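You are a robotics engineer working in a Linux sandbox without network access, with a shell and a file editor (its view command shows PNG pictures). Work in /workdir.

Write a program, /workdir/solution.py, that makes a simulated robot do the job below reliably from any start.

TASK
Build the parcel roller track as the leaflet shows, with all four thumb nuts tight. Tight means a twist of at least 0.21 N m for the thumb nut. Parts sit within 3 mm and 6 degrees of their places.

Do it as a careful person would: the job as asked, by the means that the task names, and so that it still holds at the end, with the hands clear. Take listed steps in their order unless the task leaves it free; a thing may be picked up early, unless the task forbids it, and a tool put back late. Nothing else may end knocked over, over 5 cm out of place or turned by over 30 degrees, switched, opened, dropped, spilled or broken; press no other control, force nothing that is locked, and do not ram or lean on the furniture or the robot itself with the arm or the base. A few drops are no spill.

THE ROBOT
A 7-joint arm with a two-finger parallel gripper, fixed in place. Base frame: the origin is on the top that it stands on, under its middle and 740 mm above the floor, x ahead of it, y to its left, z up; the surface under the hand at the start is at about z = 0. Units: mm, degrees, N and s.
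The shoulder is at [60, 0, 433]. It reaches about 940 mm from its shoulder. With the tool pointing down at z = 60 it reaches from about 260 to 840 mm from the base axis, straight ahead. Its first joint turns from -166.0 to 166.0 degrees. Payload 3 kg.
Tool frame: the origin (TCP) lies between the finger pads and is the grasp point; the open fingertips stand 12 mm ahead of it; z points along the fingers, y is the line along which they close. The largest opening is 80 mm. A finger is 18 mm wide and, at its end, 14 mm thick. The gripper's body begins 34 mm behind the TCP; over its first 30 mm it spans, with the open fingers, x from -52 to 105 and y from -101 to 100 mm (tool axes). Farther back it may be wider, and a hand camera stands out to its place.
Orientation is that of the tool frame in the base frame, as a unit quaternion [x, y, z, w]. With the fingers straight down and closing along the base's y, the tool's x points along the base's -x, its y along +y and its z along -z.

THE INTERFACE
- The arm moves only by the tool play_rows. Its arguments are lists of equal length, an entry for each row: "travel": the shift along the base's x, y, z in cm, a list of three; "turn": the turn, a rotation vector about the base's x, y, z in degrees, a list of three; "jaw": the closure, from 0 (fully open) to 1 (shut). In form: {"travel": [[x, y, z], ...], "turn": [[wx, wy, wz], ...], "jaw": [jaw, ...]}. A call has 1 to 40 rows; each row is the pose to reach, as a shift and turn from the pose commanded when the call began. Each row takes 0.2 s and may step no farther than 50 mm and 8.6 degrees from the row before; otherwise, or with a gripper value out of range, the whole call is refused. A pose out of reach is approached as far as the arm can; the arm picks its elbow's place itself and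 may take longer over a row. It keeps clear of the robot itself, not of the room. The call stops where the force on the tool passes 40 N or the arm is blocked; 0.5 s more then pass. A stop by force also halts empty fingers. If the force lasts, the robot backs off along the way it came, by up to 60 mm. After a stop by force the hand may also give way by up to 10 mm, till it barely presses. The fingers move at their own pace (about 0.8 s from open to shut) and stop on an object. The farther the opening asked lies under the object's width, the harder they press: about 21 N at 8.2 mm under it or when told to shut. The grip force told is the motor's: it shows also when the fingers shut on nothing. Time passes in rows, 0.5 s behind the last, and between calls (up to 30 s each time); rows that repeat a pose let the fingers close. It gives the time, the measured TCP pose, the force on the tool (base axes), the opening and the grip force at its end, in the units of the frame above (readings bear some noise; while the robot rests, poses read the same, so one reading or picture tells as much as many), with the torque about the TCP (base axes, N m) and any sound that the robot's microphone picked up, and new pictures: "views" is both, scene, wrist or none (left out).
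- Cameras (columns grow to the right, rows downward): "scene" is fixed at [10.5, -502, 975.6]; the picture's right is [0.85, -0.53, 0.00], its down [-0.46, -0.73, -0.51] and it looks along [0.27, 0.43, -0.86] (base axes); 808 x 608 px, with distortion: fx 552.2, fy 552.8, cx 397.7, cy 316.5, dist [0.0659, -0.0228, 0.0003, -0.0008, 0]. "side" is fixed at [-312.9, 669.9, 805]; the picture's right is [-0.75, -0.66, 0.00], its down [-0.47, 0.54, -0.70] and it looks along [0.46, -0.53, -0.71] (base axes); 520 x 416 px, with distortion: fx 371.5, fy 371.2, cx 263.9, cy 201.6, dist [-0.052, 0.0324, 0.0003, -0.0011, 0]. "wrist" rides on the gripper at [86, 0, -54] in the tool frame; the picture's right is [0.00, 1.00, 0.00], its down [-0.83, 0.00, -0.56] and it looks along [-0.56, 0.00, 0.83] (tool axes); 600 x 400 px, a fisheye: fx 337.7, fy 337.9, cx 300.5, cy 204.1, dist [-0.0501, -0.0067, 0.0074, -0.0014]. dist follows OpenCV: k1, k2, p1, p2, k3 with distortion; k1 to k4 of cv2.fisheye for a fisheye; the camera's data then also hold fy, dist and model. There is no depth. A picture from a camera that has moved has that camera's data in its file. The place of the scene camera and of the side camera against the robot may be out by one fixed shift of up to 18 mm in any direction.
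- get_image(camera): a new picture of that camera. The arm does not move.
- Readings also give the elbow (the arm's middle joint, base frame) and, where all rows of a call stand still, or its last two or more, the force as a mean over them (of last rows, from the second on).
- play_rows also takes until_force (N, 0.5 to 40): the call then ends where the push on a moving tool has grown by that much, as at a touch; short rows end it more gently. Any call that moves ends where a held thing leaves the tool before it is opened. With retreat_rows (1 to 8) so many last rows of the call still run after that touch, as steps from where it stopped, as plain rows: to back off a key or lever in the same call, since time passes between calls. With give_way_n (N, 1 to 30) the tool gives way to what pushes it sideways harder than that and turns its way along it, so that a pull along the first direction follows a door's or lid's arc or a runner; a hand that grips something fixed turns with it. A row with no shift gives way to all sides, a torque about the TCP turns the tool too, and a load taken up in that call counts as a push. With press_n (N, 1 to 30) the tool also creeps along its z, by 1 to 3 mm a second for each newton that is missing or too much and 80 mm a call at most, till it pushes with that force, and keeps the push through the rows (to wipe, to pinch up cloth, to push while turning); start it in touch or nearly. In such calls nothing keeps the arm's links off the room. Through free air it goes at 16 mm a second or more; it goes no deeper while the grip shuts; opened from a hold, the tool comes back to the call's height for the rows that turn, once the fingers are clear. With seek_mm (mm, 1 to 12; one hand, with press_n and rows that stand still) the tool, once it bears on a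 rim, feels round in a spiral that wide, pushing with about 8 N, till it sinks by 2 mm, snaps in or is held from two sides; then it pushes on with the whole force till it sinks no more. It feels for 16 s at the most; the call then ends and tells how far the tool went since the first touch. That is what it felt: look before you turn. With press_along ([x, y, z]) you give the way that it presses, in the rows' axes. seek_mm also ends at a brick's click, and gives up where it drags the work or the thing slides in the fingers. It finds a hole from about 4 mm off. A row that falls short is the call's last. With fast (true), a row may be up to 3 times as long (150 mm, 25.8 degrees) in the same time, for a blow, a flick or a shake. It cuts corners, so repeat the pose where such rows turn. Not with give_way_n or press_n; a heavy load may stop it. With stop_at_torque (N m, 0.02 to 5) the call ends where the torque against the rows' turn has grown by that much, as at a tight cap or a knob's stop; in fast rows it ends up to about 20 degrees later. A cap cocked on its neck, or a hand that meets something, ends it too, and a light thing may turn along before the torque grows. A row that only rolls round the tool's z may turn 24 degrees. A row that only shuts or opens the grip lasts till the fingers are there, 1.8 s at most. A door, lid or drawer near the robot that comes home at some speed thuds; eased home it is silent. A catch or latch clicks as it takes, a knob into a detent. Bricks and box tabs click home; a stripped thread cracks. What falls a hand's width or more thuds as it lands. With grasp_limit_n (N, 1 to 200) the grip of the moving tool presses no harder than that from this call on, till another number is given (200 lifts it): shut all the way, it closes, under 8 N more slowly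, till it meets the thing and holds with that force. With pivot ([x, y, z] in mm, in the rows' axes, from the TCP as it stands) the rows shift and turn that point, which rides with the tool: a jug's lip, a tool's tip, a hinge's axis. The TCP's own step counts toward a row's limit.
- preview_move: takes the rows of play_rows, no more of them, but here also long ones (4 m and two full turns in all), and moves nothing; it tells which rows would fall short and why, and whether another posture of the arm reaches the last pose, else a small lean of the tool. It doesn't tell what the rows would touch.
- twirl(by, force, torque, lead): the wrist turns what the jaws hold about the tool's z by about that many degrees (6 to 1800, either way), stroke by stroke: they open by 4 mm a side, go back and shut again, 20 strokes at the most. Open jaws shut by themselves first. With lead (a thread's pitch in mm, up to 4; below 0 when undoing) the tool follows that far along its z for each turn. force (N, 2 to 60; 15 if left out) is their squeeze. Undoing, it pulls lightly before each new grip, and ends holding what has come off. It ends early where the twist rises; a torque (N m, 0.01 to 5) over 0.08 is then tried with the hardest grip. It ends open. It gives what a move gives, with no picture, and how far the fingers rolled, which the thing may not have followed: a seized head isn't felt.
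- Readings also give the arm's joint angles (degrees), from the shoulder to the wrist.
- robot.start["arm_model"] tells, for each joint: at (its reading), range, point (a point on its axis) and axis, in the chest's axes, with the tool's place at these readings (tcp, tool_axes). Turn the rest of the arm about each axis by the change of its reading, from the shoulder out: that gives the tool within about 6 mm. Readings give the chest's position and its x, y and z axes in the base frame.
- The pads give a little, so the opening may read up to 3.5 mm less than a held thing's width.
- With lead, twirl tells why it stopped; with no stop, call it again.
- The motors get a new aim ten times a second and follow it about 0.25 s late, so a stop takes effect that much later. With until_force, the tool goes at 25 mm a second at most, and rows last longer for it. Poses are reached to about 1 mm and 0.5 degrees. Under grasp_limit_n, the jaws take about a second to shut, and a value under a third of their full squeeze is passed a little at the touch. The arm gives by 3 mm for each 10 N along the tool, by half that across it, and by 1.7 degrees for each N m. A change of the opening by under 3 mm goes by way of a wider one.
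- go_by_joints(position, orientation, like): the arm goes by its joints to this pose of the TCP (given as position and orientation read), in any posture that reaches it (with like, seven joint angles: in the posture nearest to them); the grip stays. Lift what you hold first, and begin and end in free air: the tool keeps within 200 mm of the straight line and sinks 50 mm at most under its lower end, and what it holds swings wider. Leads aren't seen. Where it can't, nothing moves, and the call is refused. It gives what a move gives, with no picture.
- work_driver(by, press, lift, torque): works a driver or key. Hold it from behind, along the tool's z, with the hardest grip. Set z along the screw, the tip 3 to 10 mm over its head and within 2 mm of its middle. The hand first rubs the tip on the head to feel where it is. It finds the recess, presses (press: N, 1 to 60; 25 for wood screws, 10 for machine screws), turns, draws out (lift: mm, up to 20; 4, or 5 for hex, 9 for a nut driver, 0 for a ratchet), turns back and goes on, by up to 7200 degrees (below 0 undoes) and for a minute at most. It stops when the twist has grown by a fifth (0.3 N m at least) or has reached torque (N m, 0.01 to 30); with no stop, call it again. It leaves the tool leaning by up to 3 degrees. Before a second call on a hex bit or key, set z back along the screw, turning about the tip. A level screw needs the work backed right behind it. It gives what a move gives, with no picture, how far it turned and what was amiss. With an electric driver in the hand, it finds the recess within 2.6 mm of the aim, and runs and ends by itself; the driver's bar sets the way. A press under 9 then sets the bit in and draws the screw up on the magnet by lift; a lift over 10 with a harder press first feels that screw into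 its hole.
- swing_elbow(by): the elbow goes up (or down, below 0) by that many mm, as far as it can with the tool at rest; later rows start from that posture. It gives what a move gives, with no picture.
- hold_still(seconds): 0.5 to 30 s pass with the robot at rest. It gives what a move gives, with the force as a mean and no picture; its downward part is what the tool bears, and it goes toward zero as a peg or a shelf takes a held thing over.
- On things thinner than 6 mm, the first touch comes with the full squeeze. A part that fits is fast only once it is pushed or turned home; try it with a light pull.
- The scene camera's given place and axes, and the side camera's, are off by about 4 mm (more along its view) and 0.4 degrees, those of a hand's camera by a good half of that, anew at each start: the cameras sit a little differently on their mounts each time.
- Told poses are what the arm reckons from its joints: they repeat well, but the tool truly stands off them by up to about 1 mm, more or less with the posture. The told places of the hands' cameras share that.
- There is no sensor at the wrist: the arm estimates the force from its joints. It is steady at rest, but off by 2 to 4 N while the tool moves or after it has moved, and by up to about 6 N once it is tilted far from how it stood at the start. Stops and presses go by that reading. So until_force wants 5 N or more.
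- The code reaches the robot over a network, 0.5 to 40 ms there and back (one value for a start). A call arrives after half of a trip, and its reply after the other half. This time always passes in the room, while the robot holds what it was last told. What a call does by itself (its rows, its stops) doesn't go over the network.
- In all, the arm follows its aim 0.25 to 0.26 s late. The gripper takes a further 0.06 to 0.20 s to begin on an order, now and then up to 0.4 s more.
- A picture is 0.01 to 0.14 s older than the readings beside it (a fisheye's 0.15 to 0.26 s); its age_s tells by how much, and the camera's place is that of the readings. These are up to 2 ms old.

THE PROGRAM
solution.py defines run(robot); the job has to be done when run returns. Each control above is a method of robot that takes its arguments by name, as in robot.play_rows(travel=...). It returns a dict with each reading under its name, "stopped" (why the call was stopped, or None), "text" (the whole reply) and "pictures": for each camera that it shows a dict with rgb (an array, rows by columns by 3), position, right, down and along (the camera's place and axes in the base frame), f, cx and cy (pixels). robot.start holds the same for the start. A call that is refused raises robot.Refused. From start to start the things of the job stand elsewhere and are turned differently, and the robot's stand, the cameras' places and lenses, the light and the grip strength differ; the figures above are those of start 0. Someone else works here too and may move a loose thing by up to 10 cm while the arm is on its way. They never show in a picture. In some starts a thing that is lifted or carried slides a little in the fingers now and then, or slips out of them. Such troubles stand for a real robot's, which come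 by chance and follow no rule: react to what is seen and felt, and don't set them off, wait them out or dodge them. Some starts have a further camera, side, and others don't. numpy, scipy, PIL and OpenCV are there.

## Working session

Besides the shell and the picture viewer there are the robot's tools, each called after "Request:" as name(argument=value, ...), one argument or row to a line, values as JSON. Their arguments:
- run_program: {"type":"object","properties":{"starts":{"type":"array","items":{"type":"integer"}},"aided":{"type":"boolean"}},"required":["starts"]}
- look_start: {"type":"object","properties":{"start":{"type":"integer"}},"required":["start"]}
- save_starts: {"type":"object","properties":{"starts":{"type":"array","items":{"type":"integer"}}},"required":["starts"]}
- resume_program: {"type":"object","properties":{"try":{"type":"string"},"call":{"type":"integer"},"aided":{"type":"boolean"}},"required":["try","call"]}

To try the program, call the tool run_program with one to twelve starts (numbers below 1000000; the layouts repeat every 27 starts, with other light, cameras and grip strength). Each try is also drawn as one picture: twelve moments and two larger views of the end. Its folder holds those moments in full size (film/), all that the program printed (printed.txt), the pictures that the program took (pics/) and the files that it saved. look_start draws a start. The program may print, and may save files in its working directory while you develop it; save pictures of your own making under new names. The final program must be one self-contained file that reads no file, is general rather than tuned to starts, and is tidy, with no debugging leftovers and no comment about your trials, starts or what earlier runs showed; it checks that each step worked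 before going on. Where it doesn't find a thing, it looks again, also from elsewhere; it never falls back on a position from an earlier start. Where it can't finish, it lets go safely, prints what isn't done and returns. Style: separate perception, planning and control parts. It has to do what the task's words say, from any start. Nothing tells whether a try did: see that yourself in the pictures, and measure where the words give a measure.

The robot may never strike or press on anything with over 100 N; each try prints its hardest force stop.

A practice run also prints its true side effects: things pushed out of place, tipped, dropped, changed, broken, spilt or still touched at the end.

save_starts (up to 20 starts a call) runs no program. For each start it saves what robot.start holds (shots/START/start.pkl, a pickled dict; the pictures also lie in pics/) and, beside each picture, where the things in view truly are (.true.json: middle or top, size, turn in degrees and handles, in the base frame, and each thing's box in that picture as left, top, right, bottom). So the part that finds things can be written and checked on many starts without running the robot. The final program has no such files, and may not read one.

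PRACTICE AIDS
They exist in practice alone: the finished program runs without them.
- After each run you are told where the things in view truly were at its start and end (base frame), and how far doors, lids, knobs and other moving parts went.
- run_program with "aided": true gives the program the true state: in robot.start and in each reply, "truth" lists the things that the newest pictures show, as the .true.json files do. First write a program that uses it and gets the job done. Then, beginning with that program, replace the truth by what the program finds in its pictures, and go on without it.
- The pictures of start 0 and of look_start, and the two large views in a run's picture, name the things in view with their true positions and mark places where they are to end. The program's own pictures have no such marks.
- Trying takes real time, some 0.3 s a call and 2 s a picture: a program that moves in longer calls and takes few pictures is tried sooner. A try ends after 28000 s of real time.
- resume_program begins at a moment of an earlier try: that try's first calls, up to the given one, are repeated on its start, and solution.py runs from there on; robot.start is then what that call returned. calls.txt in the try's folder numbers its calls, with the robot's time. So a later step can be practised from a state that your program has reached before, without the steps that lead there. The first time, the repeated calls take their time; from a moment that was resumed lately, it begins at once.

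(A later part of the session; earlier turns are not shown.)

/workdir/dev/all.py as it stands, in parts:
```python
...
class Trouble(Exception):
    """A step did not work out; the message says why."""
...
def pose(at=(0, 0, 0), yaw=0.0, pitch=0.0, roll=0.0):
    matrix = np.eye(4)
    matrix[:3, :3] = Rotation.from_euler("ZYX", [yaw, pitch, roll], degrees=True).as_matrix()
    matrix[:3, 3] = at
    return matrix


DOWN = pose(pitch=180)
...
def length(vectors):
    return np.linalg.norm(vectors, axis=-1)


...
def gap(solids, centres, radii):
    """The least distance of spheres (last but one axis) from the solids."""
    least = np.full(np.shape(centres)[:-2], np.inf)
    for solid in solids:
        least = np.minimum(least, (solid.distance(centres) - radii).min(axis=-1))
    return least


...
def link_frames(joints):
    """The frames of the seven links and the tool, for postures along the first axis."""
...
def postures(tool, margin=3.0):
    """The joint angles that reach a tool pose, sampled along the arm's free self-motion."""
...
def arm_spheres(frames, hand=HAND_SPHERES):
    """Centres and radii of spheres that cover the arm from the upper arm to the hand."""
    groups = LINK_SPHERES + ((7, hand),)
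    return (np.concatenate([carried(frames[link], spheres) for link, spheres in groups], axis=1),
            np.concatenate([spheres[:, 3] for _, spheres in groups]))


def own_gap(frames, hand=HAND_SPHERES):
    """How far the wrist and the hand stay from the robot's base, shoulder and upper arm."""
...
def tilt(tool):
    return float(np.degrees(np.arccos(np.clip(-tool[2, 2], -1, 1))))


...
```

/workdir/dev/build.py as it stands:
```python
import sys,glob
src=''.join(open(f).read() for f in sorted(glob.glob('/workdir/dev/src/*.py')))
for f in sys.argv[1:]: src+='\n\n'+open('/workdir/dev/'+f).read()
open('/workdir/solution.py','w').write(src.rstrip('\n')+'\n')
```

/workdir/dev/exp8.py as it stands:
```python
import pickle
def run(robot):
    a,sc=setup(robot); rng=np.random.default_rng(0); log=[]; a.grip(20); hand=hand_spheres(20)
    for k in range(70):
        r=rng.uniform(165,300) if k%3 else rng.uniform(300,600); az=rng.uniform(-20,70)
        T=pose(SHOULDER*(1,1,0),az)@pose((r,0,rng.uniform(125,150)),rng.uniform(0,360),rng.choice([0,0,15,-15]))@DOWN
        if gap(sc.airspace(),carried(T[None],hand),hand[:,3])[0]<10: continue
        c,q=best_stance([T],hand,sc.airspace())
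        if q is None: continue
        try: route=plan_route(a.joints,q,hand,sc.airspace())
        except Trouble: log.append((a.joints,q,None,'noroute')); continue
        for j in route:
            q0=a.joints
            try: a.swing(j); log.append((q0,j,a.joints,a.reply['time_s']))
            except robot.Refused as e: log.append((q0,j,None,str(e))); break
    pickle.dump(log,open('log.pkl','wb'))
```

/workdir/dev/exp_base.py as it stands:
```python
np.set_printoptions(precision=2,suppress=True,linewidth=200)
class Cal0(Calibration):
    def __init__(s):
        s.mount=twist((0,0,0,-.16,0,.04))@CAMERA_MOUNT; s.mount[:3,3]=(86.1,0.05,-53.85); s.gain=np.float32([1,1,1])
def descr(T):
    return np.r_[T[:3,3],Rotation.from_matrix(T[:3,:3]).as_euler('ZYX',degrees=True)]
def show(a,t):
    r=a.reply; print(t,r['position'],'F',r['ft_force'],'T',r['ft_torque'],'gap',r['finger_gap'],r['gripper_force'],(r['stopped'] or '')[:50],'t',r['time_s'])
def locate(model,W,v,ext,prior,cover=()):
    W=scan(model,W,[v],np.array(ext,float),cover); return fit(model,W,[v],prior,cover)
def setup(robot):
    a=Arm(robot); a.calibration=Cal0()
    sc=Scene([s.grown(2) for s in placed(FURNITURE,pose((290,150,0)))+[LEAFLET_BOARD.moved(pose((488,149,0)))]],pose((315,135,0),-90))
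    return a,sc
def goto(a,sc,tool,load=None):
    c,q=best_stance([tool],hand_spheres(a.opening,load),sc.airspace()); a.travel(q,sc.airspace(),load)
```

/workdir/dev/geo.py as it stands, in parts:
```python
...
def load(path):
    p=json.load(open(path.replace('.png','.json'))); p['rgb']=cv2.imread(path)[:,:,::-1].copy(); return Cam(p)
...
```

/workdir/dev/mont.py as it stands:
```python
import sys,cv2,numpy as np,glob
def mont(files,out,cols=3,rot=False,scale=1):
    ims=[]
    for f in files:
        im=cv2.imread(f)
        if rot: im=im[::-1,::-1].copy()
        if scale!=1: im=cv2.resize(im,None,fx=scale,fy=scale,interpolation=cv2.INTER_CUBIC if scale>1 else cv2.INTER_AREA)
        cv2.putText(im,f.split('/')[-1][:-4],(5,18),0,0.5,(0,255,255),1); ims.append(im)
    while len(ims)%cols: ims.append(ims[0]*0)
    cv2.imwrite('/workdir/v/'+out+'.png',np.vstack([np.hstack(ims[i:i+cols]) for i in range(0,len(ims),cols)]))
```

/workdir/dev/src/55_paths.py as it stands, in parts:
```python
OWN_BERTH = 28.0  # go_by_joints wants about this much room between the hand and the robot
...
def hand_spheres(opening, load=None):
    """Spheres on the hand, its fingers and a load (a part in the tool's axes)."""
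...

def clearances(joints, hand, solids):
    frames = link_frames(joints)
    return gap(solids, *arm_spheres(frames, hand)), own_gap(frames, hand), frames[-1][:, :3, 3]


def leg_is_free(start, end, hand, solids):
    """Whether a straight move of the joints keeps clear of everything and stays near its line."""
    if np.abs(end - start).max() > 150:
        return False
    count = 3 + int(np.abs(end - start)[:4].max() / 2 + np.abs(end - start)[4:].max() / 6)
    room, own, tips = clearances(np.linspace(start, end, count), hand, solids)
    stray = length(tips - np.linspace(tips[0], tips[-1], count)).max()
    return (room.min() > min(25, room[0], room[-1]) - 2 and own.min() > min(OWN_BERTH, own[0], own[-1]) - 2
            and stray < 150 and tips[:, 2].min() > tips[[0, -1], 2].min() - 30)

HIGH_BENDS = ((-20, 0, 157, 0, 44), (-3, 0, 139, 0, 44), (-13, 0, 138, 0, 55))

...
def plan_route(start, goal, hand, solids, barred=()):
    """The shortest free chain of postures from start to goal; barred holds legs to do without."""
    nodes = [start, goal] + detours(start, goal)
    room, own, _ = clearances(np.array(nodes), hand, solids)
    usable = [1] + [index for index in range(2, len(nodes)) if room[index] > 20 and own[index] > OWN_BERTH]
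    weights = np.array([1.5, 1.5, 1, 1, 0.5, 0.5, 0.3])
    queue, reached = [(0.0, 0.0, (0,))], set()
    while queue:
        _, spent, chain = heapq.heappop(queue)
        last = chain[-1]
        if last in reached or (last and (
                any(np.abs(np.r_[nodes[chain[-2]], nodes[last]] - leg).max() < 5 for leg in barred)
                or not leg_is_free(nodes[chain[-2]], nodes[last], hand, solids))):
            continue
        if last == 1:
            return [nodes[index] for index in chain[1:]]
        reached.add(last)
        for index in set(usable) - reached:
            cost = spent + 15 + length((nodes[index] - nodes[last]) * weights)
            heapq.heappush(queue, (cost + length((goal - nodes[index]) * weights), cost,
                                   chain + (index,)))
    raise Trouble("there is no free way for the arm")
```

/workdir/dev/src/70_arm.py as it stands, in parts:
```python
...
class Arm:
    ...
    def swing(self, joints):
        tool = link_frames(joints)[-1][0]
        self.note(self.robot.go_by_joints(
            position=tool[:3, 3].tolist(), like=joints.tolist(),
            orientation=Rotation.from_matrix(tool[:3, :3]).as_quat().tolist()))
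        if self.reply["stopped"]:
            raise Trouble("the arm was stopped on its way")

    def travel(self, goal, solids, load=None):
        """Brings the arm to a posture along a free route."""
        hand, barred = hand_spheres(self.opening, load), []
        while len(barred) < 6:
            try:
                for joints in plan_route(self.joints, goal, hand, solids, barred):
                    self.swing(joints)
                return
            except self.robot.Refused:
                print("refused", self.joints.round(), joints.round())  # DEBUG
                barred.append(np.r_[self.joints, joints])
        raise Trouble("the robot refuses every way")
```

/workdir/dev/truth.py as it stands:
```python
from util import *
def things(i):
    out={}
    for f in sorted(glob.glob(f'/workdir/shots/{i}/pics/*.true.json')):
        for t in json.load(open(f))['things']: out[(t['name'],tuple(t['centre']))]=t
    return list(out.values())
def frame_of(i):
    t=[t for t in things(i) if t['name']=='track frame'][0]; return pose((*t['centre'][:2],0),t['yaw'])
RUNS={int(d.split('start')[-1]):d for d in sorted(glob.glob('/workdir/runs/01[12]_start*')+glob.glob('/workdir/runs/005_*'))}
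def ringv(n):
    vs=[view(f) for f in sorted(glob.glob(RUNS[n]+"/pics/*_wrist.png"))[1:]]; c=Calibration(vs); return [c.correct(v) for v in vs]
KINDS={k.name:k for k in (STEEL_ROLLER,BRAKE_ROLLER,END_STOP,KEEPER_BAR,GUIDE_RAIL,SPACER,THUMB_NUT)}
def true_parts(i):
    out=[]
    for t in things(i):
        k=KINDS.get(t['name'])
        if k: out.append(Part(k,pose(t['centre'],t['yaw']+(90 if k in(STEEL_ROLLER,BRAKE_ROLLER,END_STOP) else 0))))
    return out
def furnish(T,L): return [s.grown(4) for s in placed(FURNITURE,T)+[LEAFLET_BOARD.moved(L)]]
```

Request:
resume_program(
  try="006_start0",
  call=84,
)

```text
start 0: the program crashed; ended at 124 s after 12 calls; force stops 0; side effects: track roller is still touched; picture: runs/020_start0/film.png
truly, at the start (base frame, mm): track frame middle [315.0, 135.0, 45.0], turned -90.0 degrees; steel roller middle [93.0, 267.0, 15.0], turned 166.0 degrees; steel roller middle [260.0, 450.0, 23.0], turned 0.0 degrees; steel roller middle [65.0, 454.0, 15.0], turned -20.0 degrees; steel roller middle [360.0, 450.0, 23.0], turned 0.0 degrees; brake roller middle [460.0, 450.0, 23.0], turned 0.0 degrees; steel roller middle [410.0, 450.0, 23.0], turned 0.0 degrees; brake roller middle [606.0, 499.0, 15.0], turned 113.0 degrees; end stop middle [335.0, 590.0, 33.0], turned -90.0 degrees; keeper bar middle [370.0, -92.0, 20.0], turned 0.0 degrees; guide rail middle [370.0, -176.0, 24.0], turned 0.0 degrees; keeper bar middle [370.0, -134.0, 20.0], turned 0.0 degrees; guide rail middle [370.0, -218.0, 24.0], turned 0.0 degrees; spacer middle [612.0, -312.0, 10.0], turned 106.0 degrees; spacer middle [144.0, -360.0, 10.0], turned -75.0 degrees; spacer middle [347.0, -298.0, 18.0], turned 135.0 degrees
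truly, at the end (base frame, mm): track frame middle [315.0, 135.0, 45.0], turned -90.0 degrees; steel roller middle [93.0, 267.0, 15.0], turned 166.0 degrees; steel roller middle [314.0, 275.0, 34.0], turned -90.0 degrees; steel roller middle [313.0, 150.0, 34.0], turned -90.0 degrees; steel roller middle [314.0, 233.0, 34.0], turned -90.0 degrees; brake roller middle [492.0, 208.0, 326.0], turned 28.0 degrees; steel roller middle [313.0, 192.0, 34.0], turned -90.0 degrees; brake roller middle [606.0, 499.0, 15.0], turned 113.0 degrees; end stop middle [335.0, 590.0, 33.0], turned -90.0 degrees; keeper bar middle [370.0, -92.0, 20.0], turned 0.0 degrees; guide rail middle [370.0, -176.0, 24.0], turned 0.0 degrees; keeper bar middle [370.0, -134.0, 20.0], turned 0.0 degrees; guide rail middle [370.0, -218.0, 24.0], turned 0.0 degrees; spacer middle [612.0, -312.0, 10.0], turned 106.0 degrees; spacer middle [144.0, -360.0, 10.0], turned -75.0 degrees; spacer middle [347.0, -298.0, 18.0], turned 135.0 degrees
refused [ 35.  -3.   0. 139.  -0.  44. -65.] [  4.  23.  32. 152. 125. -14. -92.]
refused [ 36.  -3.   0. 139.  -0.  44. -78.] [  4.  23.  32. 152. 125. -14. -92.]
refused [ 36.  -3.   0. 139.  -0.  44. -85.] [  4.  23.  32. 152. 125. -14. -92.]
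refused [ 36.  -3.  -0. 139.  -0.  44. -92.] [  4.  23.  32. 152. 125. -14. -92.]
refused [ 32.  -3.  -3. 139.  -0.  44. -91.] [  4.  23.  32. 152. 125. -14. -92.]
refused [ 30.  -3.  -5. 139.  -0.  44. -91.] [  4.  23.  32. 152. 125. -14. -92.]
Traceback (most recent call last):
  File "solution.py", line 1187, in run
    e=place(a,sc,steps[4],inverse(DOWN)@pose((0,0,-2))); release(a,sc,steps[4],e)
  File "solution.py", line 1174, in place
    m=step.kind; e=plan_place(sc,step,held); a.travel(e.joints,sc.airspace(),Part(m,held)); print('  place',round(e.cost,1),e.joints.round(),e.drop)
                                             ~~~~~~~~^^^^^^^^^^^^^^^^^^^^^^^^^^^^^^^^^^^^^
  File "solution.py", line 1130, in travel
    raise Trouble("the robot refuses every way")
<run_path>.Trouble: the robot refuses every way
```

```bash
cd /workdir/dev; sed -i 's/a.grip(20); hand=hand_spheres(20)/hand=hand_spheres(30,Part(BRAKE_ROLLER,inverse(DOWN)))/; s/range(70)/range(60)/; s/uniform(125,150)/uniform(130,150)/' exp8.py; python3 build.py exp_base.py exp8.py
cat > t13.py <<'E'
from truth import *
import sys
log=pickle.load(open(glob.glob(f'/workdir/runs/{sys.argv[1]}_start0/**/log.pkl',recursive=True)[0],'rb'))
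print(len(log),set(l[3] for l in log if l[2] is None))
out=[]
for q0,q1,got,t in log:
    J=np.linspace(q0,q1,30); fr=link_frames(J); own=own_gap(fr); tips=fr[-1][:,:3,3]; z=fr[-1][:,:3,2]
    dev=np.degrees(np.arccos(np.clip(z@z[[0,-1]].T,-1,1))); extra=dev.sum(1).max()-dev[0].sum()
    out.append((round(dev.min(1).max()),'BAD' if got is None else 'ok ',q0.round().astype(int),q1.round().astype(int),None if got is None else round(np.abs(got-q1).max()),'own',round(own.min()),'stray',round(length(tips-np.linspace(tips[0],tips[-1],30)).max()),'tilt',round(tilt(fr[-1][0])),round(max(map(tilt,fr[-1]))),round(tilt(fr[-1][-1])),round(extra)))
for o in sorted(out,key=lambda o:o[0]):
    if o[1]=='BAD' or o[0]>11: print(*o)
E
```

```text
(no output)
```

Request:
resume_program(
  try="006_start0",
  call=84,
)

```text
start 0: the program ran to its end; ended at 195 s after 46 calls; force stops 0; side effects: track roller is still touched; picture: runs/021_start0/film.png
truly, at the start (base frame, mm): track frame middle [315.0, 135.0, 45.0], turned -90.0 degrees; steel roller middle [93.0, 267.0, 15.0], turned 166.0 degrees; steel roller middle [260.0, 450.0, 23.0], turned 0.0 degrees; steel roller middle [65.0, 454.0, 15.0], turned -20.0 degrees; steel roller middle [360.0, 450.0, 23.0], turned 0.0 degrees; brake roller middle [460.0, 450.0, 23.0], turned 0.0 degrees; steel roller middle [410.0, 450.0, 23.0], turned 0.0 degrees; brake roller middle [606.0, 499.0, 15.0], turned 113.0 degrees; end stop middle [335.0, 590.0, 33.0], turned -90.0 degrees; keeper bar middle [370.0, -92.0, 20.0], turned 0.0 degrees; guide rail middle [370.0, -176.0, 24.0], turned 0.0 degrees; keeper bar middle [370.0, -134.0, 20.0], turned 0.0 degrees; guide rail middle [370.0, -218.0,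 24.0], turned 0.0 degrees; spacer middle [612.0, -312.0, 10.0], turned 106.0 degrees; spacer middle [144.0, -360.0, 10.0], turned -75.0 degrees; spacer middle [347.0, -298.0, 18.0], turned 135.0 degrees
truly, at the end (base frame, mm): track frame middle [315.0, 135.0, 45.0], turned -90.0 degrees; steel roller middle [93.0, 267.0, 15.0], turned 166.0 degrees; steel roller middle [314.0, 275.0, 34.0], turned -90.0 degrees; steel roller middle [313.0, 150.0, 34.0], turned -90.0 degrees; steel roller middle [314.0, 233.0, 34.0], turned -90.0 degrees; brake roller middle [293.0, -40.0, 136.0], turned -100.0 degrees; steel roller middle [313.0, 192.0, 34.0], turned -90.0 degrees; brake roller middle [606.0, 499.0, 15.0], turned 113.0 degrees; end stop middle [335.0, 590.0, 33.0], turned -90.0 degrees; keeper bar middle [370.0, -92.0, 20.0], turned 0.0 degrees; guide rail middle [370.0, -176.0, 24.0], turned 0.0 degrees; keeper bar middle [370.0, -134.0, 20.0], turned 0.0 degrees; guide rail middle [370.0, -218.0, 24.0], turned 0.0 degrees; spacer middle [612.0, -312.0, 10.0], turned 106.0 degrees; spacer middle [144.0, -360.0, 10.0], turned -75.0 degrees; spacer middle [347.0, -298.0, 18.0], turned 135.0 degrees
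```

```bash
cd /workdir/dev; python3 t13.py 021
```

```text
46 {'it found no way there; nothing moved'}
1 BAD [ 105   20  -18  163  114   -8 -182] [ 70  25  -6 142 137 -18 -46] None own 53 stray 6 tilt 15 16 15 1
9 BAD [  28   20    0  146    0   15 -149] [  34   22    0  158 -112  -15 -180] None own 56 stray 65 tilt 0 15 15 13
10 BAD [  67   22  -21  159   26  -10 -152] [ -16   22   24  146  147  -16 -172] None own 112 stray 88 tilt 15 16 0 7
12 ok  [ 32   6   3 171   0  19   1] [ 41  34   1 118  33  26  82] 1 own 80 stray 16 tilt 15 15 15 0
12 BAD [ -49   21   24  159 -130   -8   26] [  2  -7 -17 162 -36  13  56] None own 56 stray 38 tilt 15 16 15 4
12 ok  [ 62   9   7 164  64  15  28] [ 62  -5   4 150  42  15 -33] 0 own 70 stray 18 tilt 15 26 26 0
13 ok  [ 62  -5   4 150  42  15 -32] [  27   20    0  146    0   15 -149] 1 own 226 stray 33 tilt 26 26 0 1
14 ok  [   6   10    0  165   64   17 -162] [ 105   21  -19  160  124   -9 -194] 12 own 53 stray 44 tilt 15 15 15 1
17 BAD [ 105   20  -18  163  114   -8 -182] [  67    6   -2  143   22   39 -132] None own 54 stray 79 tilt 15 18 15 13
18 BAD [ 105   20  -18  163  114   -8 -182] [ 53  -3   0 139   0  44 -47] None own 54 stray 125 tilt 15 18 0 34
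18 BAD [ 105   20  -18  163  114   -8 -182] [  53   -3    0  139    0   44 -190] None own 54 stray 125 tilt 15 18 0 34
18 BAD [ 105   20  -18  163  114   -8 -182] [ 59  -3   0 139   0  44 -82] None own 54 stray 120 tilt 15 18 0 35
18 BAD [ 105   20  -18  163  114   -8 -182] [ 53  -3   0 139   0  44 -54] None own 54 stray 125 tilt 15 18 0 34
18 BAD [ 105   20  -18  163  114   -8 -182] [ 53  -3   0 139   0  44 -88] None own 54 stray 125 tilt 15 18 0 34
18 BAD [ 105   20  -18  163  114   -8 -182] [  53   -3    0  139    0   44 -161] None own 54 stray 125 tilt 15 18 0 34
18 BAD [ 105   20  -18  163  114   -8 -182] [  53   -3    0  139    0   44 -164] None own 54 stray 125 tilt 15 18 0 34
18 BAD [ 105   20  -18  163  114   -8 -182] [ 53  -3   0 139   0  44 -95] None own 54 stray 125 tilt 15 18 0 34
19 BAD [ 105   20  -18  163  114   -8 -182] [ 19 -20   0 157   0  44 -59] None own 54 stray 138 tilt 15 19 1 34
19 BAD [ 105   20  -18  163  114   -8 -182] [  31  -20    0  157    0   44 -178] None own 54 stray 128 tilt 15 19 1 35
19 BAD [ 105   20  -18  163  114   -8 -182] [  28  -20    0  157    0   44 -141] None own 54 stray 131 tilt 15 19 1 34
19 ok  [ -13   -5    4  150   98   15 -155] [ -18   18   18  154  148  -10 -140] 2 own 48 stray 35 tilt 39 39 0 1
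20 BAD [  27    4    1  147    0   28 -149] [ 55  24  20 144 148 -15 -94] None own 72 stray 112 tilt 0 20 0 41
20 BAD [  27    4    1  147    0   28 -149] [ 12  22  20 147 148 -14 -71] None own 97 stray 91 tilt 0 20 0 40
21 ok  [ -49   21   24  159 -130   -8   26] [  69   -5   -7  150 -102   15    3] 5 own 56 stray 113 tilt 15 40 40 14
21 ok  [ 65  -5  -2 150 -68  15  11] [ 62   9   8 164  66  15  26] 1 own 69 stray 28 tilt 32 32 15 2
21 ok  [ 105   20  -18  163  114   -8 -182] [ -18   -5    9  150   98   15 -154] 5 own 54 stray 126 tilt 15 39 39 17
23 BAD [ 105   20  -18  163  114   -8 -182] [ 105   -5   -9  150   75   15 -118] None own 54 stray 49 tilt 15 34 34 1
23 BAD [ 105   20  -18  163  114   -8 -182] [105  -5  -9 150  75  15 -86] None own 54 stray 49 tilt 15 34 34 1
23 BAD [ 105   20  -18  163  114   -8 -182] [ 105   -5   -9  150   75   15 -141] None own 54 stray 49 tilt 15 34 34 1
23 BAD [ 105   20  -18  163  114   -8 -182] [105  -5  -9 150  75  15 -85] None own 54 stray 49 tilt 15 34 34 1
25 ok  [ -8  18   2 149  38  23  36] [-49  -5  12 150 -86  15  30] 1 own 155 stray 33 tilt 15 37 37 0
25 ok  [-49  -5  13 150 -86  15  30] [ -49   21   24  159 -131   -8   26] 1 own 57 stray 49 tilt 37 37 15 1
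27 BAD [ 29  -3  -3 139   0  44 -47] [  15   16   -9  160 -149   -5   92] None own 53 stray 112 tilt 0 27 0 53
28 BAD [  64   -5   -3  150 -102   15    3] [  69   26  -15  146 -155  -25   -8] None own 72 stray 50 tilt 40 40 15 2
```

```bash
cd /workdir/dev; cat > t13.py <<'E'
from truth import *
import sys
log=pickle.load(open(glob.glob(f'/workdir/runs/{sys.argv[1]}_start0/**/log.pkl',recursive=True)[0],'rb'))
ang=lambda a,b:np.degrees(np.arccos(np.clip((a*b).sum(-1),-1,1)))
out=[]
for q0,q1,got,t in log:
    J=np.linspace(q0,q1 if got is None else got,40); R=link_frames(J)[-1][:,:3,:3]; u=R[:,2,:]; z=R[:,:,2]
    r=Rotation.from_matrix(R); w=(r[-1]*r[0].inv()).as_rotvec(); sl=Rotation.from_rotvec(np.linspace(0,1,40)[:,None]*w)*r[0]
    us=sl.as_matrix()[:,2,:]
    out.append(('BAD' if got is None else 'ok ',round(ang(u,u[0]).max()-ang(u[-1],u[0])),'u01',round(ang(u[-1],u[0])),'umin',round(np.minimum(ang(u,u[0]),ang(u,u[-1])).max()),'slerp',round(np.degrees((r*sl.inv()).magnitude()).max()),round(ang(u,us).max()),'z',round(ang(z,z[0]).max()),round(ang(z[-1],z[0])),'dq',(q1-q0).round().astype(int)))
for o in sorted(out,key=lambda o:o[:2]): print(*o)
E
python3 t13.py 021
```

```text
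BAD 0 u01 15 umin 12 slerp 5 5 z 15 15 dq [-83   0  46 -13 121  -7 -19]
BAD 0 u01 49 umin 25 slerp 4 4 z 55 55 dq [  5  31 -12  -4 -53 -40 -11]
BAD 0 u01 15 umin 8 slerp 11 11 z 15 15 dq [   6    3    0   12 -111  -30  -32]
BAD 0 u01 48 umin 25 slerp 6 6 z 47 47 dq [  0 -25   9 -13 -39  24  65]
BAD 0 u01 49 umin 28 slerp 9 9 z 47 47 dq [  0 -25   9 -13 -39  24  97]
BAD 0 u01 46 umin 22 slerp 5 4 z 47 47 dq [  0 -25   9 -13 -39  24  41]
BAD 0 u01 49 umin 28 slerp 10 9 z 47 47 dq [  0 -25   9 -13 -39  24  98]
BAD 0 u01 30 umin 21 slerp 176 30 z 1 1 dq [-35   5  12 -21  23 -10 137]
BAD 3 u01 30 umin 15 slerp 15 15 z 33 29 dq [-38 -14  16 -20 -92  48  50]
BAD 10 u01 15 umin 18 slerp 23 22 z 31 15 dq [ -52  -23   18  -24 -114   52   -7]
BAD 11 u01 16 umin 18 slerp 23 23 z 31 15 dq [ -74  -40   18   -6 -114   52    5]
BAD 12 u01 0 umin 12 slerp 12 12 z 27 25 dq [ 51 -28 -41   3  94  20  31]
BAD 12 u01 15 umin 18 slerp 23 23 z 31 15 dq [ -52  -23   18  -24 -114   52   21]
BAD 12 u01 15 umin 18 slerp 23 23 z 31 15 dq [ -52  -23   18  -24 -114   52   19]
BAD 14 u01 16 umin 19 slerp 24 23 z 31 15 dq [ -77  -40   18   -6 -114   52   42]
BAD 17 u01 15 umin 18 slerp 24 24 z 32 15 dq [ -46  -23   18  -24 -114   52  101]
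BAD 17 u01 15 umin 18 slerp 24 24 z 31 15 dq [ -52  -23   18  -24 -114   52   94]
BAD 17 u01 15 umin 18 slerp 24 24 z 31 15 dq [ -52  -23   18  -24 -114   52   87]
BAD 18 u01 15 umin 18 slerp 25 24 z 31 15 dq [ -52  -23   18  -24 -114   52  135]
BAD 18 u01 15 umin 18 slerp 25 24 z 31 15 dq [ -52  -23   18  -24 -114   52  128]
BAD 19 u01 14 umin 19 slerp 25 25 z 31 16 dq [ -86  -40   18   -6 -114   52  123]
BAD 20 u01 0 umin 20 slerp 20 20 z 21 0 dq [ 29  19  19  -3 148 -43  55]
BAD 20 u01 0 umin 20 slerp 177 20 z 20 0 dq [-15  17  19   0 149 -43  78]
BAD 27 u01 0 umin 27 slerp 27 27 z 27 0 dq [ -14   19   -7   21 -149  -49  139]
ok  0 u01 16 umin 11 slerp 7 7 z 15 15 dq [  -8  -31   -6   52   -5   -6 -148]
ok  0 u01 15 umin 8 slerp 2 2 z 15 15 dq [  9   9   0  31   2 -25  46]
ok  0 u01 15 umin 9 slerp 11 11 z 15 15 dq [  28   25  -24   20   25  -54 -117]
ok  0 u01 30 umin 16 slerp 6 6 z 9 7 dq [-58 -13  23   1 118  15  -4]
ok  0 u01 0 umin 1 slerp 1 1 z 1 0 dq [ -6  -3  11  -1 -39  -4  44]
ok  0 u01 30 umin 22 slerp 9 9 z 19 19 dq [-13  11  -9 -10 -67  22 150]
ok  0 u01 42 umin 27 slerp 9 9 z 51 51 dq [ -41  -22   11    1 -125   -8   -7]
ok  0 u01 37 umin 20 slerp 4 4 z 50 50 dq [  1  26  11   9 -45 -23  -3]
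ok  0 u01 49 umin 24 slerp 12 12 z 30 30 dq [118 -26 -32  -9  28  23 -22]
ok  0 u01 23 umin 12 slerp 0 0 z 9 9 dq [ 0  0  1  0 35  0  8]
ok  0 u01 39 umin 22 slerp 5 5 z 25 25 dq [  0 -14  -4 -14 -22   0 -60]
ok  0 u01 0 umin 0 slerp 0 0 z 0 0 dq [  1 -15  -1   2   0  14   0]
ok  0 u01 30 umin 15 slerp 3 3 z 27 27 dq [ 99  11 -19  -4  60 -26 -32]
ok  0 u01 52 umin 26 slerp 12 12 z 29 29 dq [-123  -25   27  -13  -16   24   28]
ok  0 u01 39 umin 21 slerp 3 3 z 39 39 dq [ -5  23  14   4  50 -25  15]
ok  2 u01 15 umin 11 slerp 6 6 z 15 15 dq [-12 -10   3 -26  10  21 139]
ok  2 u01 15 umin 12 slerp 5 5 z 15 15 dq [   0  -37    0   21  -34   18 -117]
ok  2 u01 37 umin 26 slerp 11 10 z 42 42 dq [ -3  14  10  14 134   0  15]
ok  3 u01 25 umin 17 slerp 10 10 z 26 26 dq [ -35   25   -4   -4  -43    0 -117]
ok  3 u01 0 umin 3 slerp 3 3 z 12 12 dq [-53  -5   3  12 -83  14 -14]
ok  6 u01 0 umin 6 slerp 6 6 z 24 24 dq [  9  28  -3 -53  33   7  81]
ok  7 u01 15 umin 13 slerp 13 13 z 22 15 dq [ 31  10  -5   5 148 -26   0]
```

```bash
cd /workdir/dev; python3 - <<'E'
from truth import *
for r,z in ((280,170),(330,200),(400,240),(330,130)):
    J=postures(pose((60+r,0,z),45)@DOWN); J=J[J[:,1]>-40]; J=J[np.abs(J[:,2])<100]; J=J[np.argsort(J[:,4])]; print(r,z,len(J))
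    for j5 in (0,30,60,90,120,150):
        k=np.abs(J[:,4]-j5).argmin(); print('   ',J[k].round(),own_gap(link_frames(J[k])).round())
E
```

```text
280 170 107
    [101.  13. -82. 171.  62.  15. -88.] [54.]
    [101.  13. -82. 171.  62.  15. -88.] [54.]
    [101.  13. -82. 171.  62.  15. -88.] [54.]
    [ 108.   44.  -81.  168.   86.   43. -100.] [69.]
    [ -50.   26.   63.  153.  120.  -27. -158.] [124.]
    [ -27.   18.   35.  148.  150.  -20. -190.] [125.]
330 200 119
    [ -2.  -4.   3. 169.   1.  16. -46.] [121.]
    [-61.  -9.  69. 167.  29.  18. -65.] [77.]
    [105.  26. -90. 164.  60.  30. -86.] [93.]
    [106.  69. -86. 161.  87.  69. -98.] [108.]
    [108.  86. -85. 161.  93.  85. -98.] [108.]
    [ -36.   21.   43.  138.  150.  -29. -192.] [173.]
400 240 101
    [ -6.  -3.   6. 156.   1.  27. -46.] [188.]
    [-77. -15.  82. 155.  30.  31. -66.] [142.]
    [ 98.  39. -90. 151.  59.  47. -86.] [160.]
    [ 97.  77. -91. 149.  82.  79. -96.] [174.]
    [ 97.  77. -91. 149.  82.  79. -96.] [174.]
    [ 97.  77. -91. 149.  82.  79. -96.] [174.]
330 130 159
    [  0.  14.  -0. 166.   1.   1. -46.] [113.]
    [ 11.  14.  -3. 164.  29.   2. -66.] [121.]
    [ 36.  17. -22. 160.  59.   7. -89.] [144.]
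    [  86.   43.  -64.  157.   89.   38. -104.] [138.]
    [ -32.   32.   43.  142.  120.  -25. -161.] [173.]
    [ -14.   28.   20.  136.  151.  -19. -192.] [173.]
```

```bash
cd /workdir/dev; python3 - <<'E'
s=open('src/55_paths.py').read()
a=s.index('def clearances'); b=s.index('HIGH_BENDS =')
s=s[:a]+'''def clearances(joints, hand, solids):
    frames = link_frames(joints)
    return gap(solids, *arm_spheres(frames, hand)), own_gap(frames, hand)


def leg_is_free(start, end, hand, solids):
    """Whether a straight move of the joints keeps clear of the solids and of the robot itself."""
    count = 3 + int(np.abs(end - start)[:4].max() / 2 + np.abs(end - start)[4:].max() / 6)
    return all(gaps.min() > min(OWN_BERTH, gaps[0], gaps[-1]) - 2
               for gaps in clearances(np.linspace(start, end, count), hand, solids))


'''+s[b:]
s=s.replace('room, own, _ = clearances','room, own = clearances').replace('room[index] > 20 and own[index] > OWN_BERTH','min(room[index], own[index]) > OWN_BERTH')
s=s.replace('''    """The shortest free chain of postures from start to goal; barred holds legs to do without."""''','''    """The shortest free chain of postures to the goal, as (from, to) legs, none of them barred."""''')
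s=s.replace('''            return [nodes[index] for index in chain[1:]]''','''            return [(nodes[first], nodes[second]) for first, second in zip(chain, chain[1:])]''')
s=s.replace('any(np.abs(np.r_[nodes[chain[-2]], nodes[last]] - leg).max() < 5 for leg in barred)','any(np.allclose(leg, (nodes[chain[-2]], nodes[last]), atol=8) for leg in barred)')
open('src/55_paths.py','w').write(s)
s=open('src/70_arm.py').read()
a=s.index('    def travel(')
s=s[:a]+'''    def travel(self, goal, solids, load=None):
        """Brings the arm to a posture along a free route, in steps that the robot follows closely."""
        hand, barred = hand_spheres(self.opening, load), []
        strides = np.array([45, 35, 45, 35, 40, 35, 70]) * (1 if load else 1.6)
        while len(barred) < 5:
            try:
                for start, end in plan_route(self.joints, goal, hand, solids, barred):
                    count = 1 + int(np.abs((end - start) / strides).max())
                    for joints in np.linspace(start, end, count + 1)[1:]:
                        self.swing(joints)
                return
            except self.robot.Refused:
                print("refused", self.joints.round(), joints.round())  # DEBUG
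                barred.append((self.joints, end))
        raise Trouble("the robot refuses every way")


'''
open('src/70_arm.py','w').write(s)
E
python3 build.py exp_base.py exp7.py
```

```text
(no output)
```

Request:
resume_program(
  try="006_start0",
  call=84,
)

```text
start 0: the program ran to its end; ended at 536 s after 329 calls; force stops 1, the hardest at 45 N; side effects: track nut is still touched; picture: runs/022_start0/film.png
truly, at the start (base frame, mm): track frame middle [315.0, 135.0, 45.0], turned -90.0 degrees; steel roller middle [93.0, 267.0, 15.0], turned 166.0 degrees; steel roller middle [260.0, 450.0, 23.0], turned 0.0 degrees; steel roller middle [65.0, 454.0, 15.0], turned -20.0 degrees; steel roller middle [360.0, 450.0, 23.0], turned 0.0 degrees; brake roller middle [460.0, 450.0, 23.0], turned 0.0 degrees; steel roller middle [410.0, 450.0, 23.0], turned 0.0 degrees; brake roller middle [606.0, 499.0, 15.0], turned 113.0 degrees; end stop middle [335.0, 590.0, 33.0], turned -90.0 degrees; keeper bar middle [370.0, -92.0, 20.0], turned 0.0 degrees; guide rail middle [370.0, -176.0, 24.0], turned 0.0 degrees; keeper bar middle [370.0, -134.0, 20.0], turned 0.0 degrees; guide rail middle [370.0, -218.0, 24.0], turned 0.0 degrees; spacer middle [612.0, -312.0, 10.0], turned 106.0 degrees; spacer middle [144.0, -360.0, 10.0], turned -75.0 degrees; spacer middle [347.0, -298.0, 18.0], turned 135.0 degrees
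truly, at the end (base frame, mm): track frame middle [315.0, 135.0, 45.0], turned -90.0 degrees; steel roller middle [93.0, 267.0, 15.0], turned 166.0 degrees; steel roller middle [314.0, 275.0, 34.0], turned -90.0 degrees; steel roller middle [314.0, 149.0, 34.0], turned 90.0 degrees; steel roller middle [314.0, 233.0, 34.0], turned -90.0 degrees; brake roller middle [314.0, 107.0, 34.0], turned -90.0 degrees; steel roller middle [313.0, 192.0, 34.0], turned -90.0 degrees; brake roller middle [606.0, 499.0, 15.0], turned 113.0 degrees; end stop middle [316.0, -12.0, 60.0], turned 90.0 degrees; keeper bar middle [393.0, 135.0, 47.0], turned 90.0 degrees; guide rail middle [238.0, 138.0, 90.0], turned -90.0 degrees; keeper bar middle [237.0, 135.0, 42.0], turned -90.0 degrees; guide rail middle [389.0, 136.0, 92.0], turned 89.0 degrees; spacer middle [328.0, 356.0, 10.0], turned -79.0 degrees; spacer middle [393.0, 307.0, 54.0], turned -120.0 degrees; spacer middle [233.0, -36.0, 100.0], turned -130.0 degrees
    -0.  ] 0.7 cost 6.1 [-30.  21.  -0. 160.  -1.  -0. -29.]
  gap 18.7
  place 4.5 [  31.   18.   -9.  159. -135.   -4. -112.] 13
  hover hand [ 0.    0.16  0.3  -0.01 -0.03  0.  ] 0.76 frame [314.53 134.96  -0.15 -90.27   0.01   0.  ] 0.54 [1.2  0.78 0.18]
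  err [-0.13  0.29 -0.08] [-0.12 -0.    0.07]
  entry hand [ 0.03  0.07 -1.46  0.1  -3.58 -0.01] 0.62 frame [314.93 134.6   -0.11 -90.29   0.01  -0.01] 0.57 [1.26 0.84 0.21]
  corr [ 0.12 -0.3   1.46] [ 3.45 -0.01 -0.06]
  down left 11.7 [236.8, 135.7, 99.3] F [-0.3, 1.6, 1.1] T [-0.15, -0.05, 0.23] gap 18.7 21.6 stopped in row 5: the force on the tool changed by t 464.1
  down hand [ 0.08 -0.34 -1.26 -0.47 -1.8   0.02] 0.48 frame [315.12 135.33  -0.35 -90.26   0.     0.  ] 0.54 [1.37 0.81 0.19]
guide rail [ 369.99 -217.96   23.73   -0.02    0.     -0.  ] 0.69 cost 1.2 [-34.  22.  -0. 156.   2.   2. -36.]
  gap 18.7
  place 0.6 [ 22.  18.   0. 160.  -2.   2. -66.] 3
  hover hand [ 0.    0.15  0.08 -0.02 -0.06 -0.  ] 0.67 frame [313.56 135.77   0.08 -90.27   0.01  -0.  ] 0.65 [2.38 0.77 0.28]
  err [ 0.02 -0.19 -0.24] [0.03 0.09 0.16]
  entry hand [ 0.   -0.05 -0.11 -0.05  0.05 -0.  ] 0.66 frame [313.45 133.56  -0.05 -90.53   0.03  -0.01] 0.57 [2.17 0.8  0.2 ]
  corr [-0.13 -2.79 -0.27] [ 0.1   0.09 -0.05]
  down left 22.6 [392.4, 133.2, 99.3] F [0.3, -0.2, 0.7] T [0.12, 0.11, -0.11] gap 18.7 20.9 stopped in row 4: the force on the tool changed by t 499.2
  down hand [ 0.   -0.    0.11  0.01  0.26  0.  ] 0.67 frame [314.38 131.56   0.07 -90.61   0.02  -0.01] 0.56 [2.29 0.83 0.21]
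thumb nut [436.95  -2.22   6.     0.    -0.    -0.  ] 0.06 cost 6.5 [ -1.  25.  -0. 154.   0.   1.  19.]
blocked [437.4, -2.3, 21.0] F [-0.3, -1.1, 1.1] T [0.21, 0.01, 0.13] gap 36.7 0.0 stopped in row 13: the force on the tool changed b t 512.3
  gap 25.4
  place 0.8 [  60.   15.   -0.  162.    0.    3. -170.] 0
  hover hand [-2.05 -0.29 -0.2   0.   -0.46  0.02] 0.14 frame [313.98 134.9   -0.09 -90.23   0.07  -0.08] 0.53 [0.11 0.13 0.05]
  err [ 0.66 -0.48  0.51] [-0.02 -0.04  0.22]
  entry hand [-1.13  0.01 -0.23  0.   -0.45 -0.02] 0.2 frame [314.65 134.67  -0.25 -90.07  -0.     0.  ] 0.51 [0.11 0.13 0.05]
  corr [-0.11 -1.74  0.22] [ 0.24 -0.42  0.39]
  down left 13.9 [234.7, 303.7, 109.8] F [0.2, 0.6, 0.4] T [-0.03, 0.09, 0.0] gap 25.4 20.7 stopped in row 4: the force on the tool changed by t 535.4
  down hand [ 0.08  0.02  0.03  0.   -0.43 -0.01] 0.21 frame [314.52 134.73  -0.17 -90.08   0.     0.02] 0.52 [0.1  0.11 0.04]
```

```bash
cd /workdir; head -62 runs/022_start0/printed.txt | cut -c1-175 | sed 's/  */ /g'
```

```text
 place 8.0 [ 4. 23. 32. 152. 125. -14. -92.] 14
 hover hand [-0.22 0.08 0.79 0.28 -0.35 -0. ] 0.48 frame [314.12 135.09 -0.12 -90.08 -0.11 -0.2 ] 0.62 [0.07 0.07 0.02]
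 err [0.24 0.98 0.44] [ 0.01 -0.02 0.1 ]
 entry hand [-0.06 0.03 0.15 -0.02 -0.09 0. ] 0.51 frame [314.45 135.11 0.39 -90.07 -0.02 -0.14] 0.62 [0.07 0.06 0.03]
 corr [0.59 0.91 0.87] [0.09 0.01 0.13]
 down left 0.2 [314.7, 107.0, 49.7] F [-1.9, -8.6, 1.5] T [-0.23, 0.2, 0.1] gap 29.2 20.3 t 135.3
 down hand [ 0.02 -0. 0. -0.01 -0.01 -0. ] 0.47 frame [314.48 135.09 0.4 -90.15 -0.1 -0.17] 0.62 [0.07 0.06 0.03]
end stop [335.41 589.62 33.02 -0.05 -0. -0. ] 0.56 cost 4.9 [ 66. 43. -1. 102. 2. 35. 64.]
 gap 7.8
 place 4.5 [-24. 17. 31. 152. 146. -15. 38.] 2
 hover hand [ 0.73 0.07 -0.59 -0.12 -0.47 -0. ] 0.55 frame [314.35 135.14 -0.24 -90.09 -0.09 0.14] 0.58 [0.08 0.11 0.04]
 err [ 0.61 -0.27 0.26] [ 0.14 -0.49 -0.09]
 entry hand [-0. 0.03 0.17 -0.01 -0.03 -0. ] 0.53 frame [314.25 135.1 -0.11 -90.15 -0.15 0.05] 0.6 [0.07 0.11 0.04]
 corr [ 0.47 -0.2 0.37] [ 0.08 -0.43 -0.14]
 down left 2.4 [314.2, -11.9, 79.1] F [-0.2, -0.6, -0.2] T [0.15, 0.3, 0.09] gap 7.8 21.1 stopped in row 8: the force on the tool changed by t 178.3
 down hand [-0.95 0.06 0.74 0.03 1.45 -0. ] 0.49 frame [314.23 135.13 -0.11 -90.11 -0.12 0.11] 0.61 [0.08 0.12 0.05]
keeper bar [ 370. -133.96 19.77 -0.12 -0. -0. ] 0.7 cost 12.5 [-25. 20. 0. 166. 1. -6. -26.]
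 gap 18.3
 place 5.7 [ 35. 19. -10. 159. -125. -4. -119.] 36
 hover hand [ 0. 0.07 0.28 -0. -0.04 0. ] 0.69 frame [314.89 134.45 -0.54 -90.26 0.03 -0.09] 0.67 [0.28 0.49 0.12]
 err [-0.11 0.48 -0.64] [ 0.07 0.09 -0.18]
 entry hand [ 0. 0.03 0.07 0.01 -0.08 -0. ] 0.74 frame [315.81 131.82 -1.18 -90.09 0.08 -0.07] 0.67 [0.33 0.57 0.13]
 corr [ 0.71 -2.43 -1.32] [ 0.2 0.07 -0.02]
 down left 15.1 [237.6, 153.7, 95.7] F [1.1, 0.6, 0.2] T [-0.15, 0.24, 0.05] gap 18.3 20.7 stopped in row 3: the force on the tool changed by t 221.1
 down hand [ 0. -0.01 -0.04 0. -0.42 0. ] 0.73 frame [315.59 132.33 -1.13 -90.14 0.03 -0.05] 0.69 [0.31 0.57 0.13]
keeper bar [370. -91.99 19.8 0.08 0. 0. ] 0.69 cost 10.0 [-14. 23. -1. 149. -8. 20. -6.]
 gap 18.3
 place 1.6 [ 61. 22. -27. 153. 0. 14. -54.] 22
 hover hand [ 0. 0.01 -0.03 0.13 -0.04 0. ] 0.64 frame [313.5 134.57 0.19 -90.45 0. -0.02] 0.61 [1.74 0.76 0.25]
 err [ 0.18 -0.42 -0.16] [ 0.22 -0.32 0.1 ]
 entry hand [ 0. 0. -0.24 -0.02 0.2 -0. ] 0.64 frame [313.13 134.24 -0.33 -90.4 -0. -0.01] 0.63 [1.9 0.8 0.19]
 corr [-0.24 -0.8 -0.28] [ 0.41 -0.33 0.17]
 down left 19.0 [391.9, 179.5, 87.6] F [-0.4, 0.8, -0.7] T [0.01, -0.06, 0.21] gap 18.3 20.8 stopped in row 9: the force on the tool changed by t 258.7
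 down hand [-0. 0. -0.12 -0.08 0.19 -0. ] 0.7 frame [313.86 131.24 -0.08 -90.22 0.01 -0.01] 0.66 [3. 0.94 0.23]
spacer [ 611.29 -312.06 10.01 -0. 0. 0. ] 0.56 cost 4.7 [-44. 44. 13. 116. -1. 9. -35.]
 gap 16.8
 place 0.6 [ 60. 15. -1. 153. 6. 26. -176.] 2
 hover hand [-0.4 0.07 0.31 -0. 0.34 -0.01] 0.7 frame [314.39 134.15 -0.63 -90.08 -0.11 0.04] 0.54 [0.13 0.09 0.04]
 err [-0.43 0.1 -0.83] [ 0.09 -0.08 -0.12]
 entry hand [0.7 0.01 0.43 0. 0.59 0.04] 0.6 frame [315. 134.48 -0.06 -89.91 -0.19 0.11] 0.54 [0.15 0.13 0.05]
 corr [ 0.09 0.9 -1.04] [-0.42 0.26 0.05]
 down left 46.1 [237.6, 307.6, 112.0] F [1.0, -0.2, 0.7] T [0.13, 0.17, -0.05] gap 16.4 21.0 stopped in row 2: the force on the tool changed by t 301.6
 down hand [ 1.64 -0.06 -0.28 -0. 0.12 -0. ] 0.23 frame [315.14 134.76 0.07 -89.97 -0.24 0.08] 0.56 [0.19 0.12 0.04]
spacer [ 143.77 -359.82 9.99 0. 0. 0. ] 0.57 cost 1.0 [-77. 23. -0. 157. 0. 0. -77.]
 gap 16.8
 place 0.5 [ 41. 22. 1. 144. -2. 13. 94.] 2
 hover hand [-0.01 0.13 0.51 -0. 0.12 -0.06] 0.64 frame [315.48 135.78 1.4 -90.05 0.23 0.02] 0.49 [0.12 0.16 0.06]
 err [ 0.1 0.25 -0.08] [-0.03 -0.05 0.01]
 entry hand [ 0.01 0. -0.07 -0. 0.25 -0.05] 0.54 frame [313.87 134.67 -0.37 -90.25 -0.09 -0.15] 0.62 [0.13 0.11 0.04]
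 corr [-0.76 -0.74 -2.89] [-0.52 -0.07 -0.19]
 down left 25.1 [393.0, 306.3, 91.4] F [-0.4, 0.6, 0.3] T [0.05, 0.1, 0.24] gap 16.8 21.0 stopped in row 14: the force on the tool changed b t 338.8
 down hand [ 0.05 0.01 -0.01 -0. 0.05 -0.01] 0.56 frame [314.66 134.72 0.13 -90.08 -0.09 -0.03] 0.56 [0.11 0.17 0.07]
spacer [ 346.97 -298.07 18.02 -0. -0. 0. ] 0.71 cost 5.9 [ -47. 27. 0. 138. 6. 30. -173.]
 gap 16.8
refused [ -3. 9. 9. 152. 123. -2. -22.] [ -2. 23. 10. 156. 148. -18. 10.]
 place 3.0 [ -2. 23. 10. 156. 148. -18. 10.] 2
 hover hand [-0.16 0.07 0.44 -0. -0.09 -0.02] 0.6 frame [313.84 135.49 -0.04 -89.98 0.04 -0.02] 0.53 [0.3 0.39 0.13]
 err [ 0. -0.19 -0.7 ] [-0.24 -0.13 0.02]
 entry hand [-0.65 0.2 0.53 -0. -0.3 0.01] 0.35 frame [312.92 134.53 -1.03 -90.08 0.08 -0.03] 0.46 [0.37 0.35 0.13]
 corr [-1.99 -1.25 -2.32] [ 0.05 -0.38 -0.22]
 down left 45.9 [234.0, -37.0, 110.2] F [0.4, 0.0, 1.8] T [0.04, -0.08, 0.08] gap 16.4 20.9 stopped in row 3: the force on the tool changed by t 389.3
 down hand [-0.66 -0.14 0.39 -0. -0.83 0.02] 0.42 frame [313.48 135.05 -0.62 -90.08 0.03 -0.03] 0.52 [0.42 0.46 0.14]
```

View /workdir/runs/022_start0/film.png

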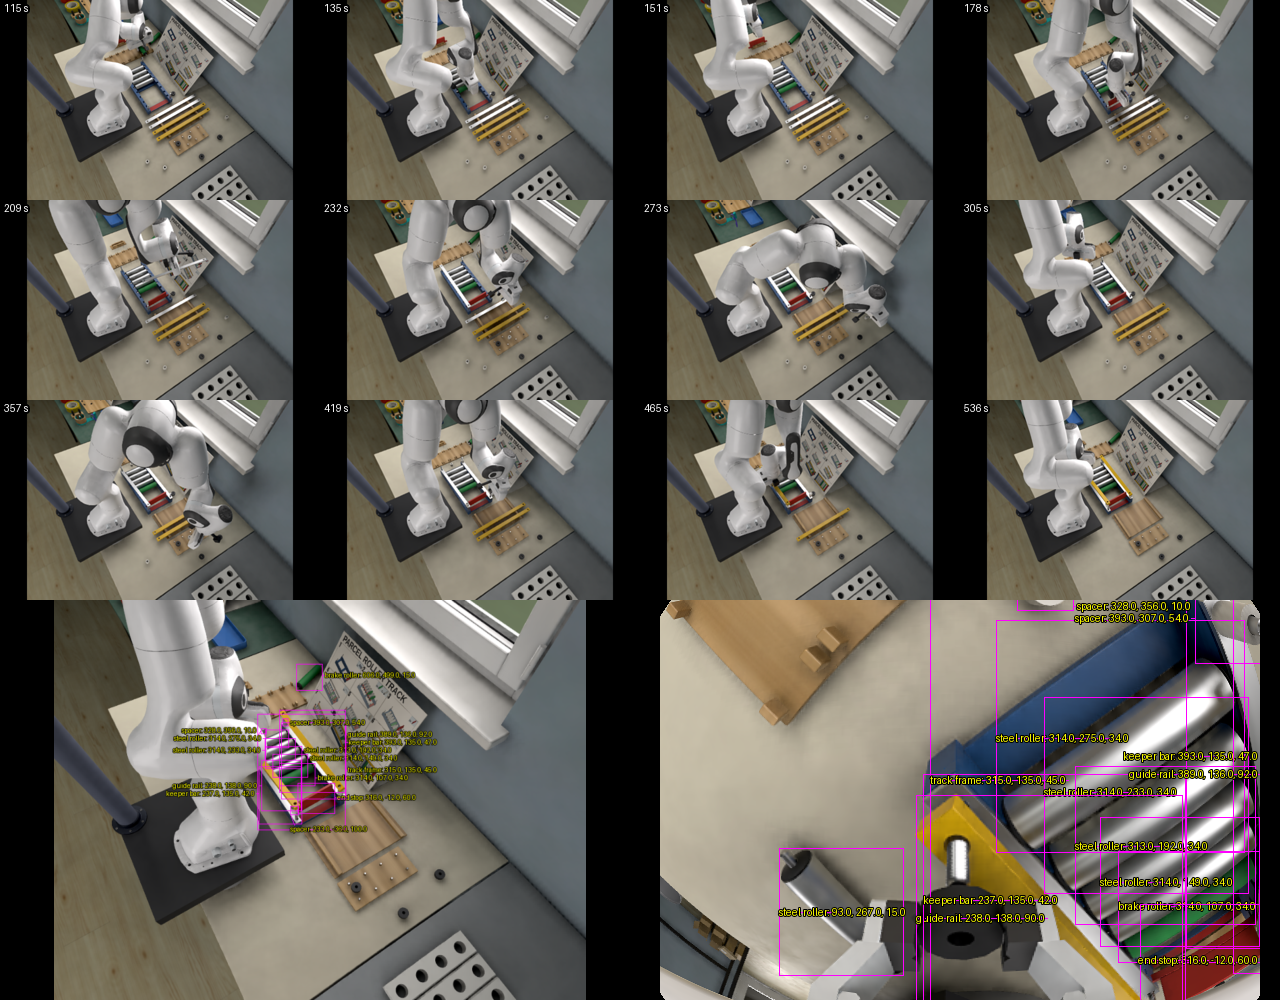

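```bash
cd /workdir/dev; python3 - <<'E'
from mont import mont
import glob
f=sorted(glob.glob('/workdir/runs/022_start0/pics/*_wrist.png')); print(len(f),[x.split('/')[-1][:3] for x in f])
mont([f[i] for i in (6,7,8,11,12,16,21,22,23)],'a',3)
E
```

```text
53 ['113', '119', '125', '128', '135', '149', '155', '161', '164', '170', '187', '192', '198', '201', '206', '221', '226', '232', '235', '241', '258', '263', '268', '272', '277', '290', '292', '298', '301', '307', '327', '332', '337', '340', '347', '358', '364', '369', '372', '376', '392', '395', '400', '404', '410', '421', '426', '431', '434', '438', '452', '457', '462']
```

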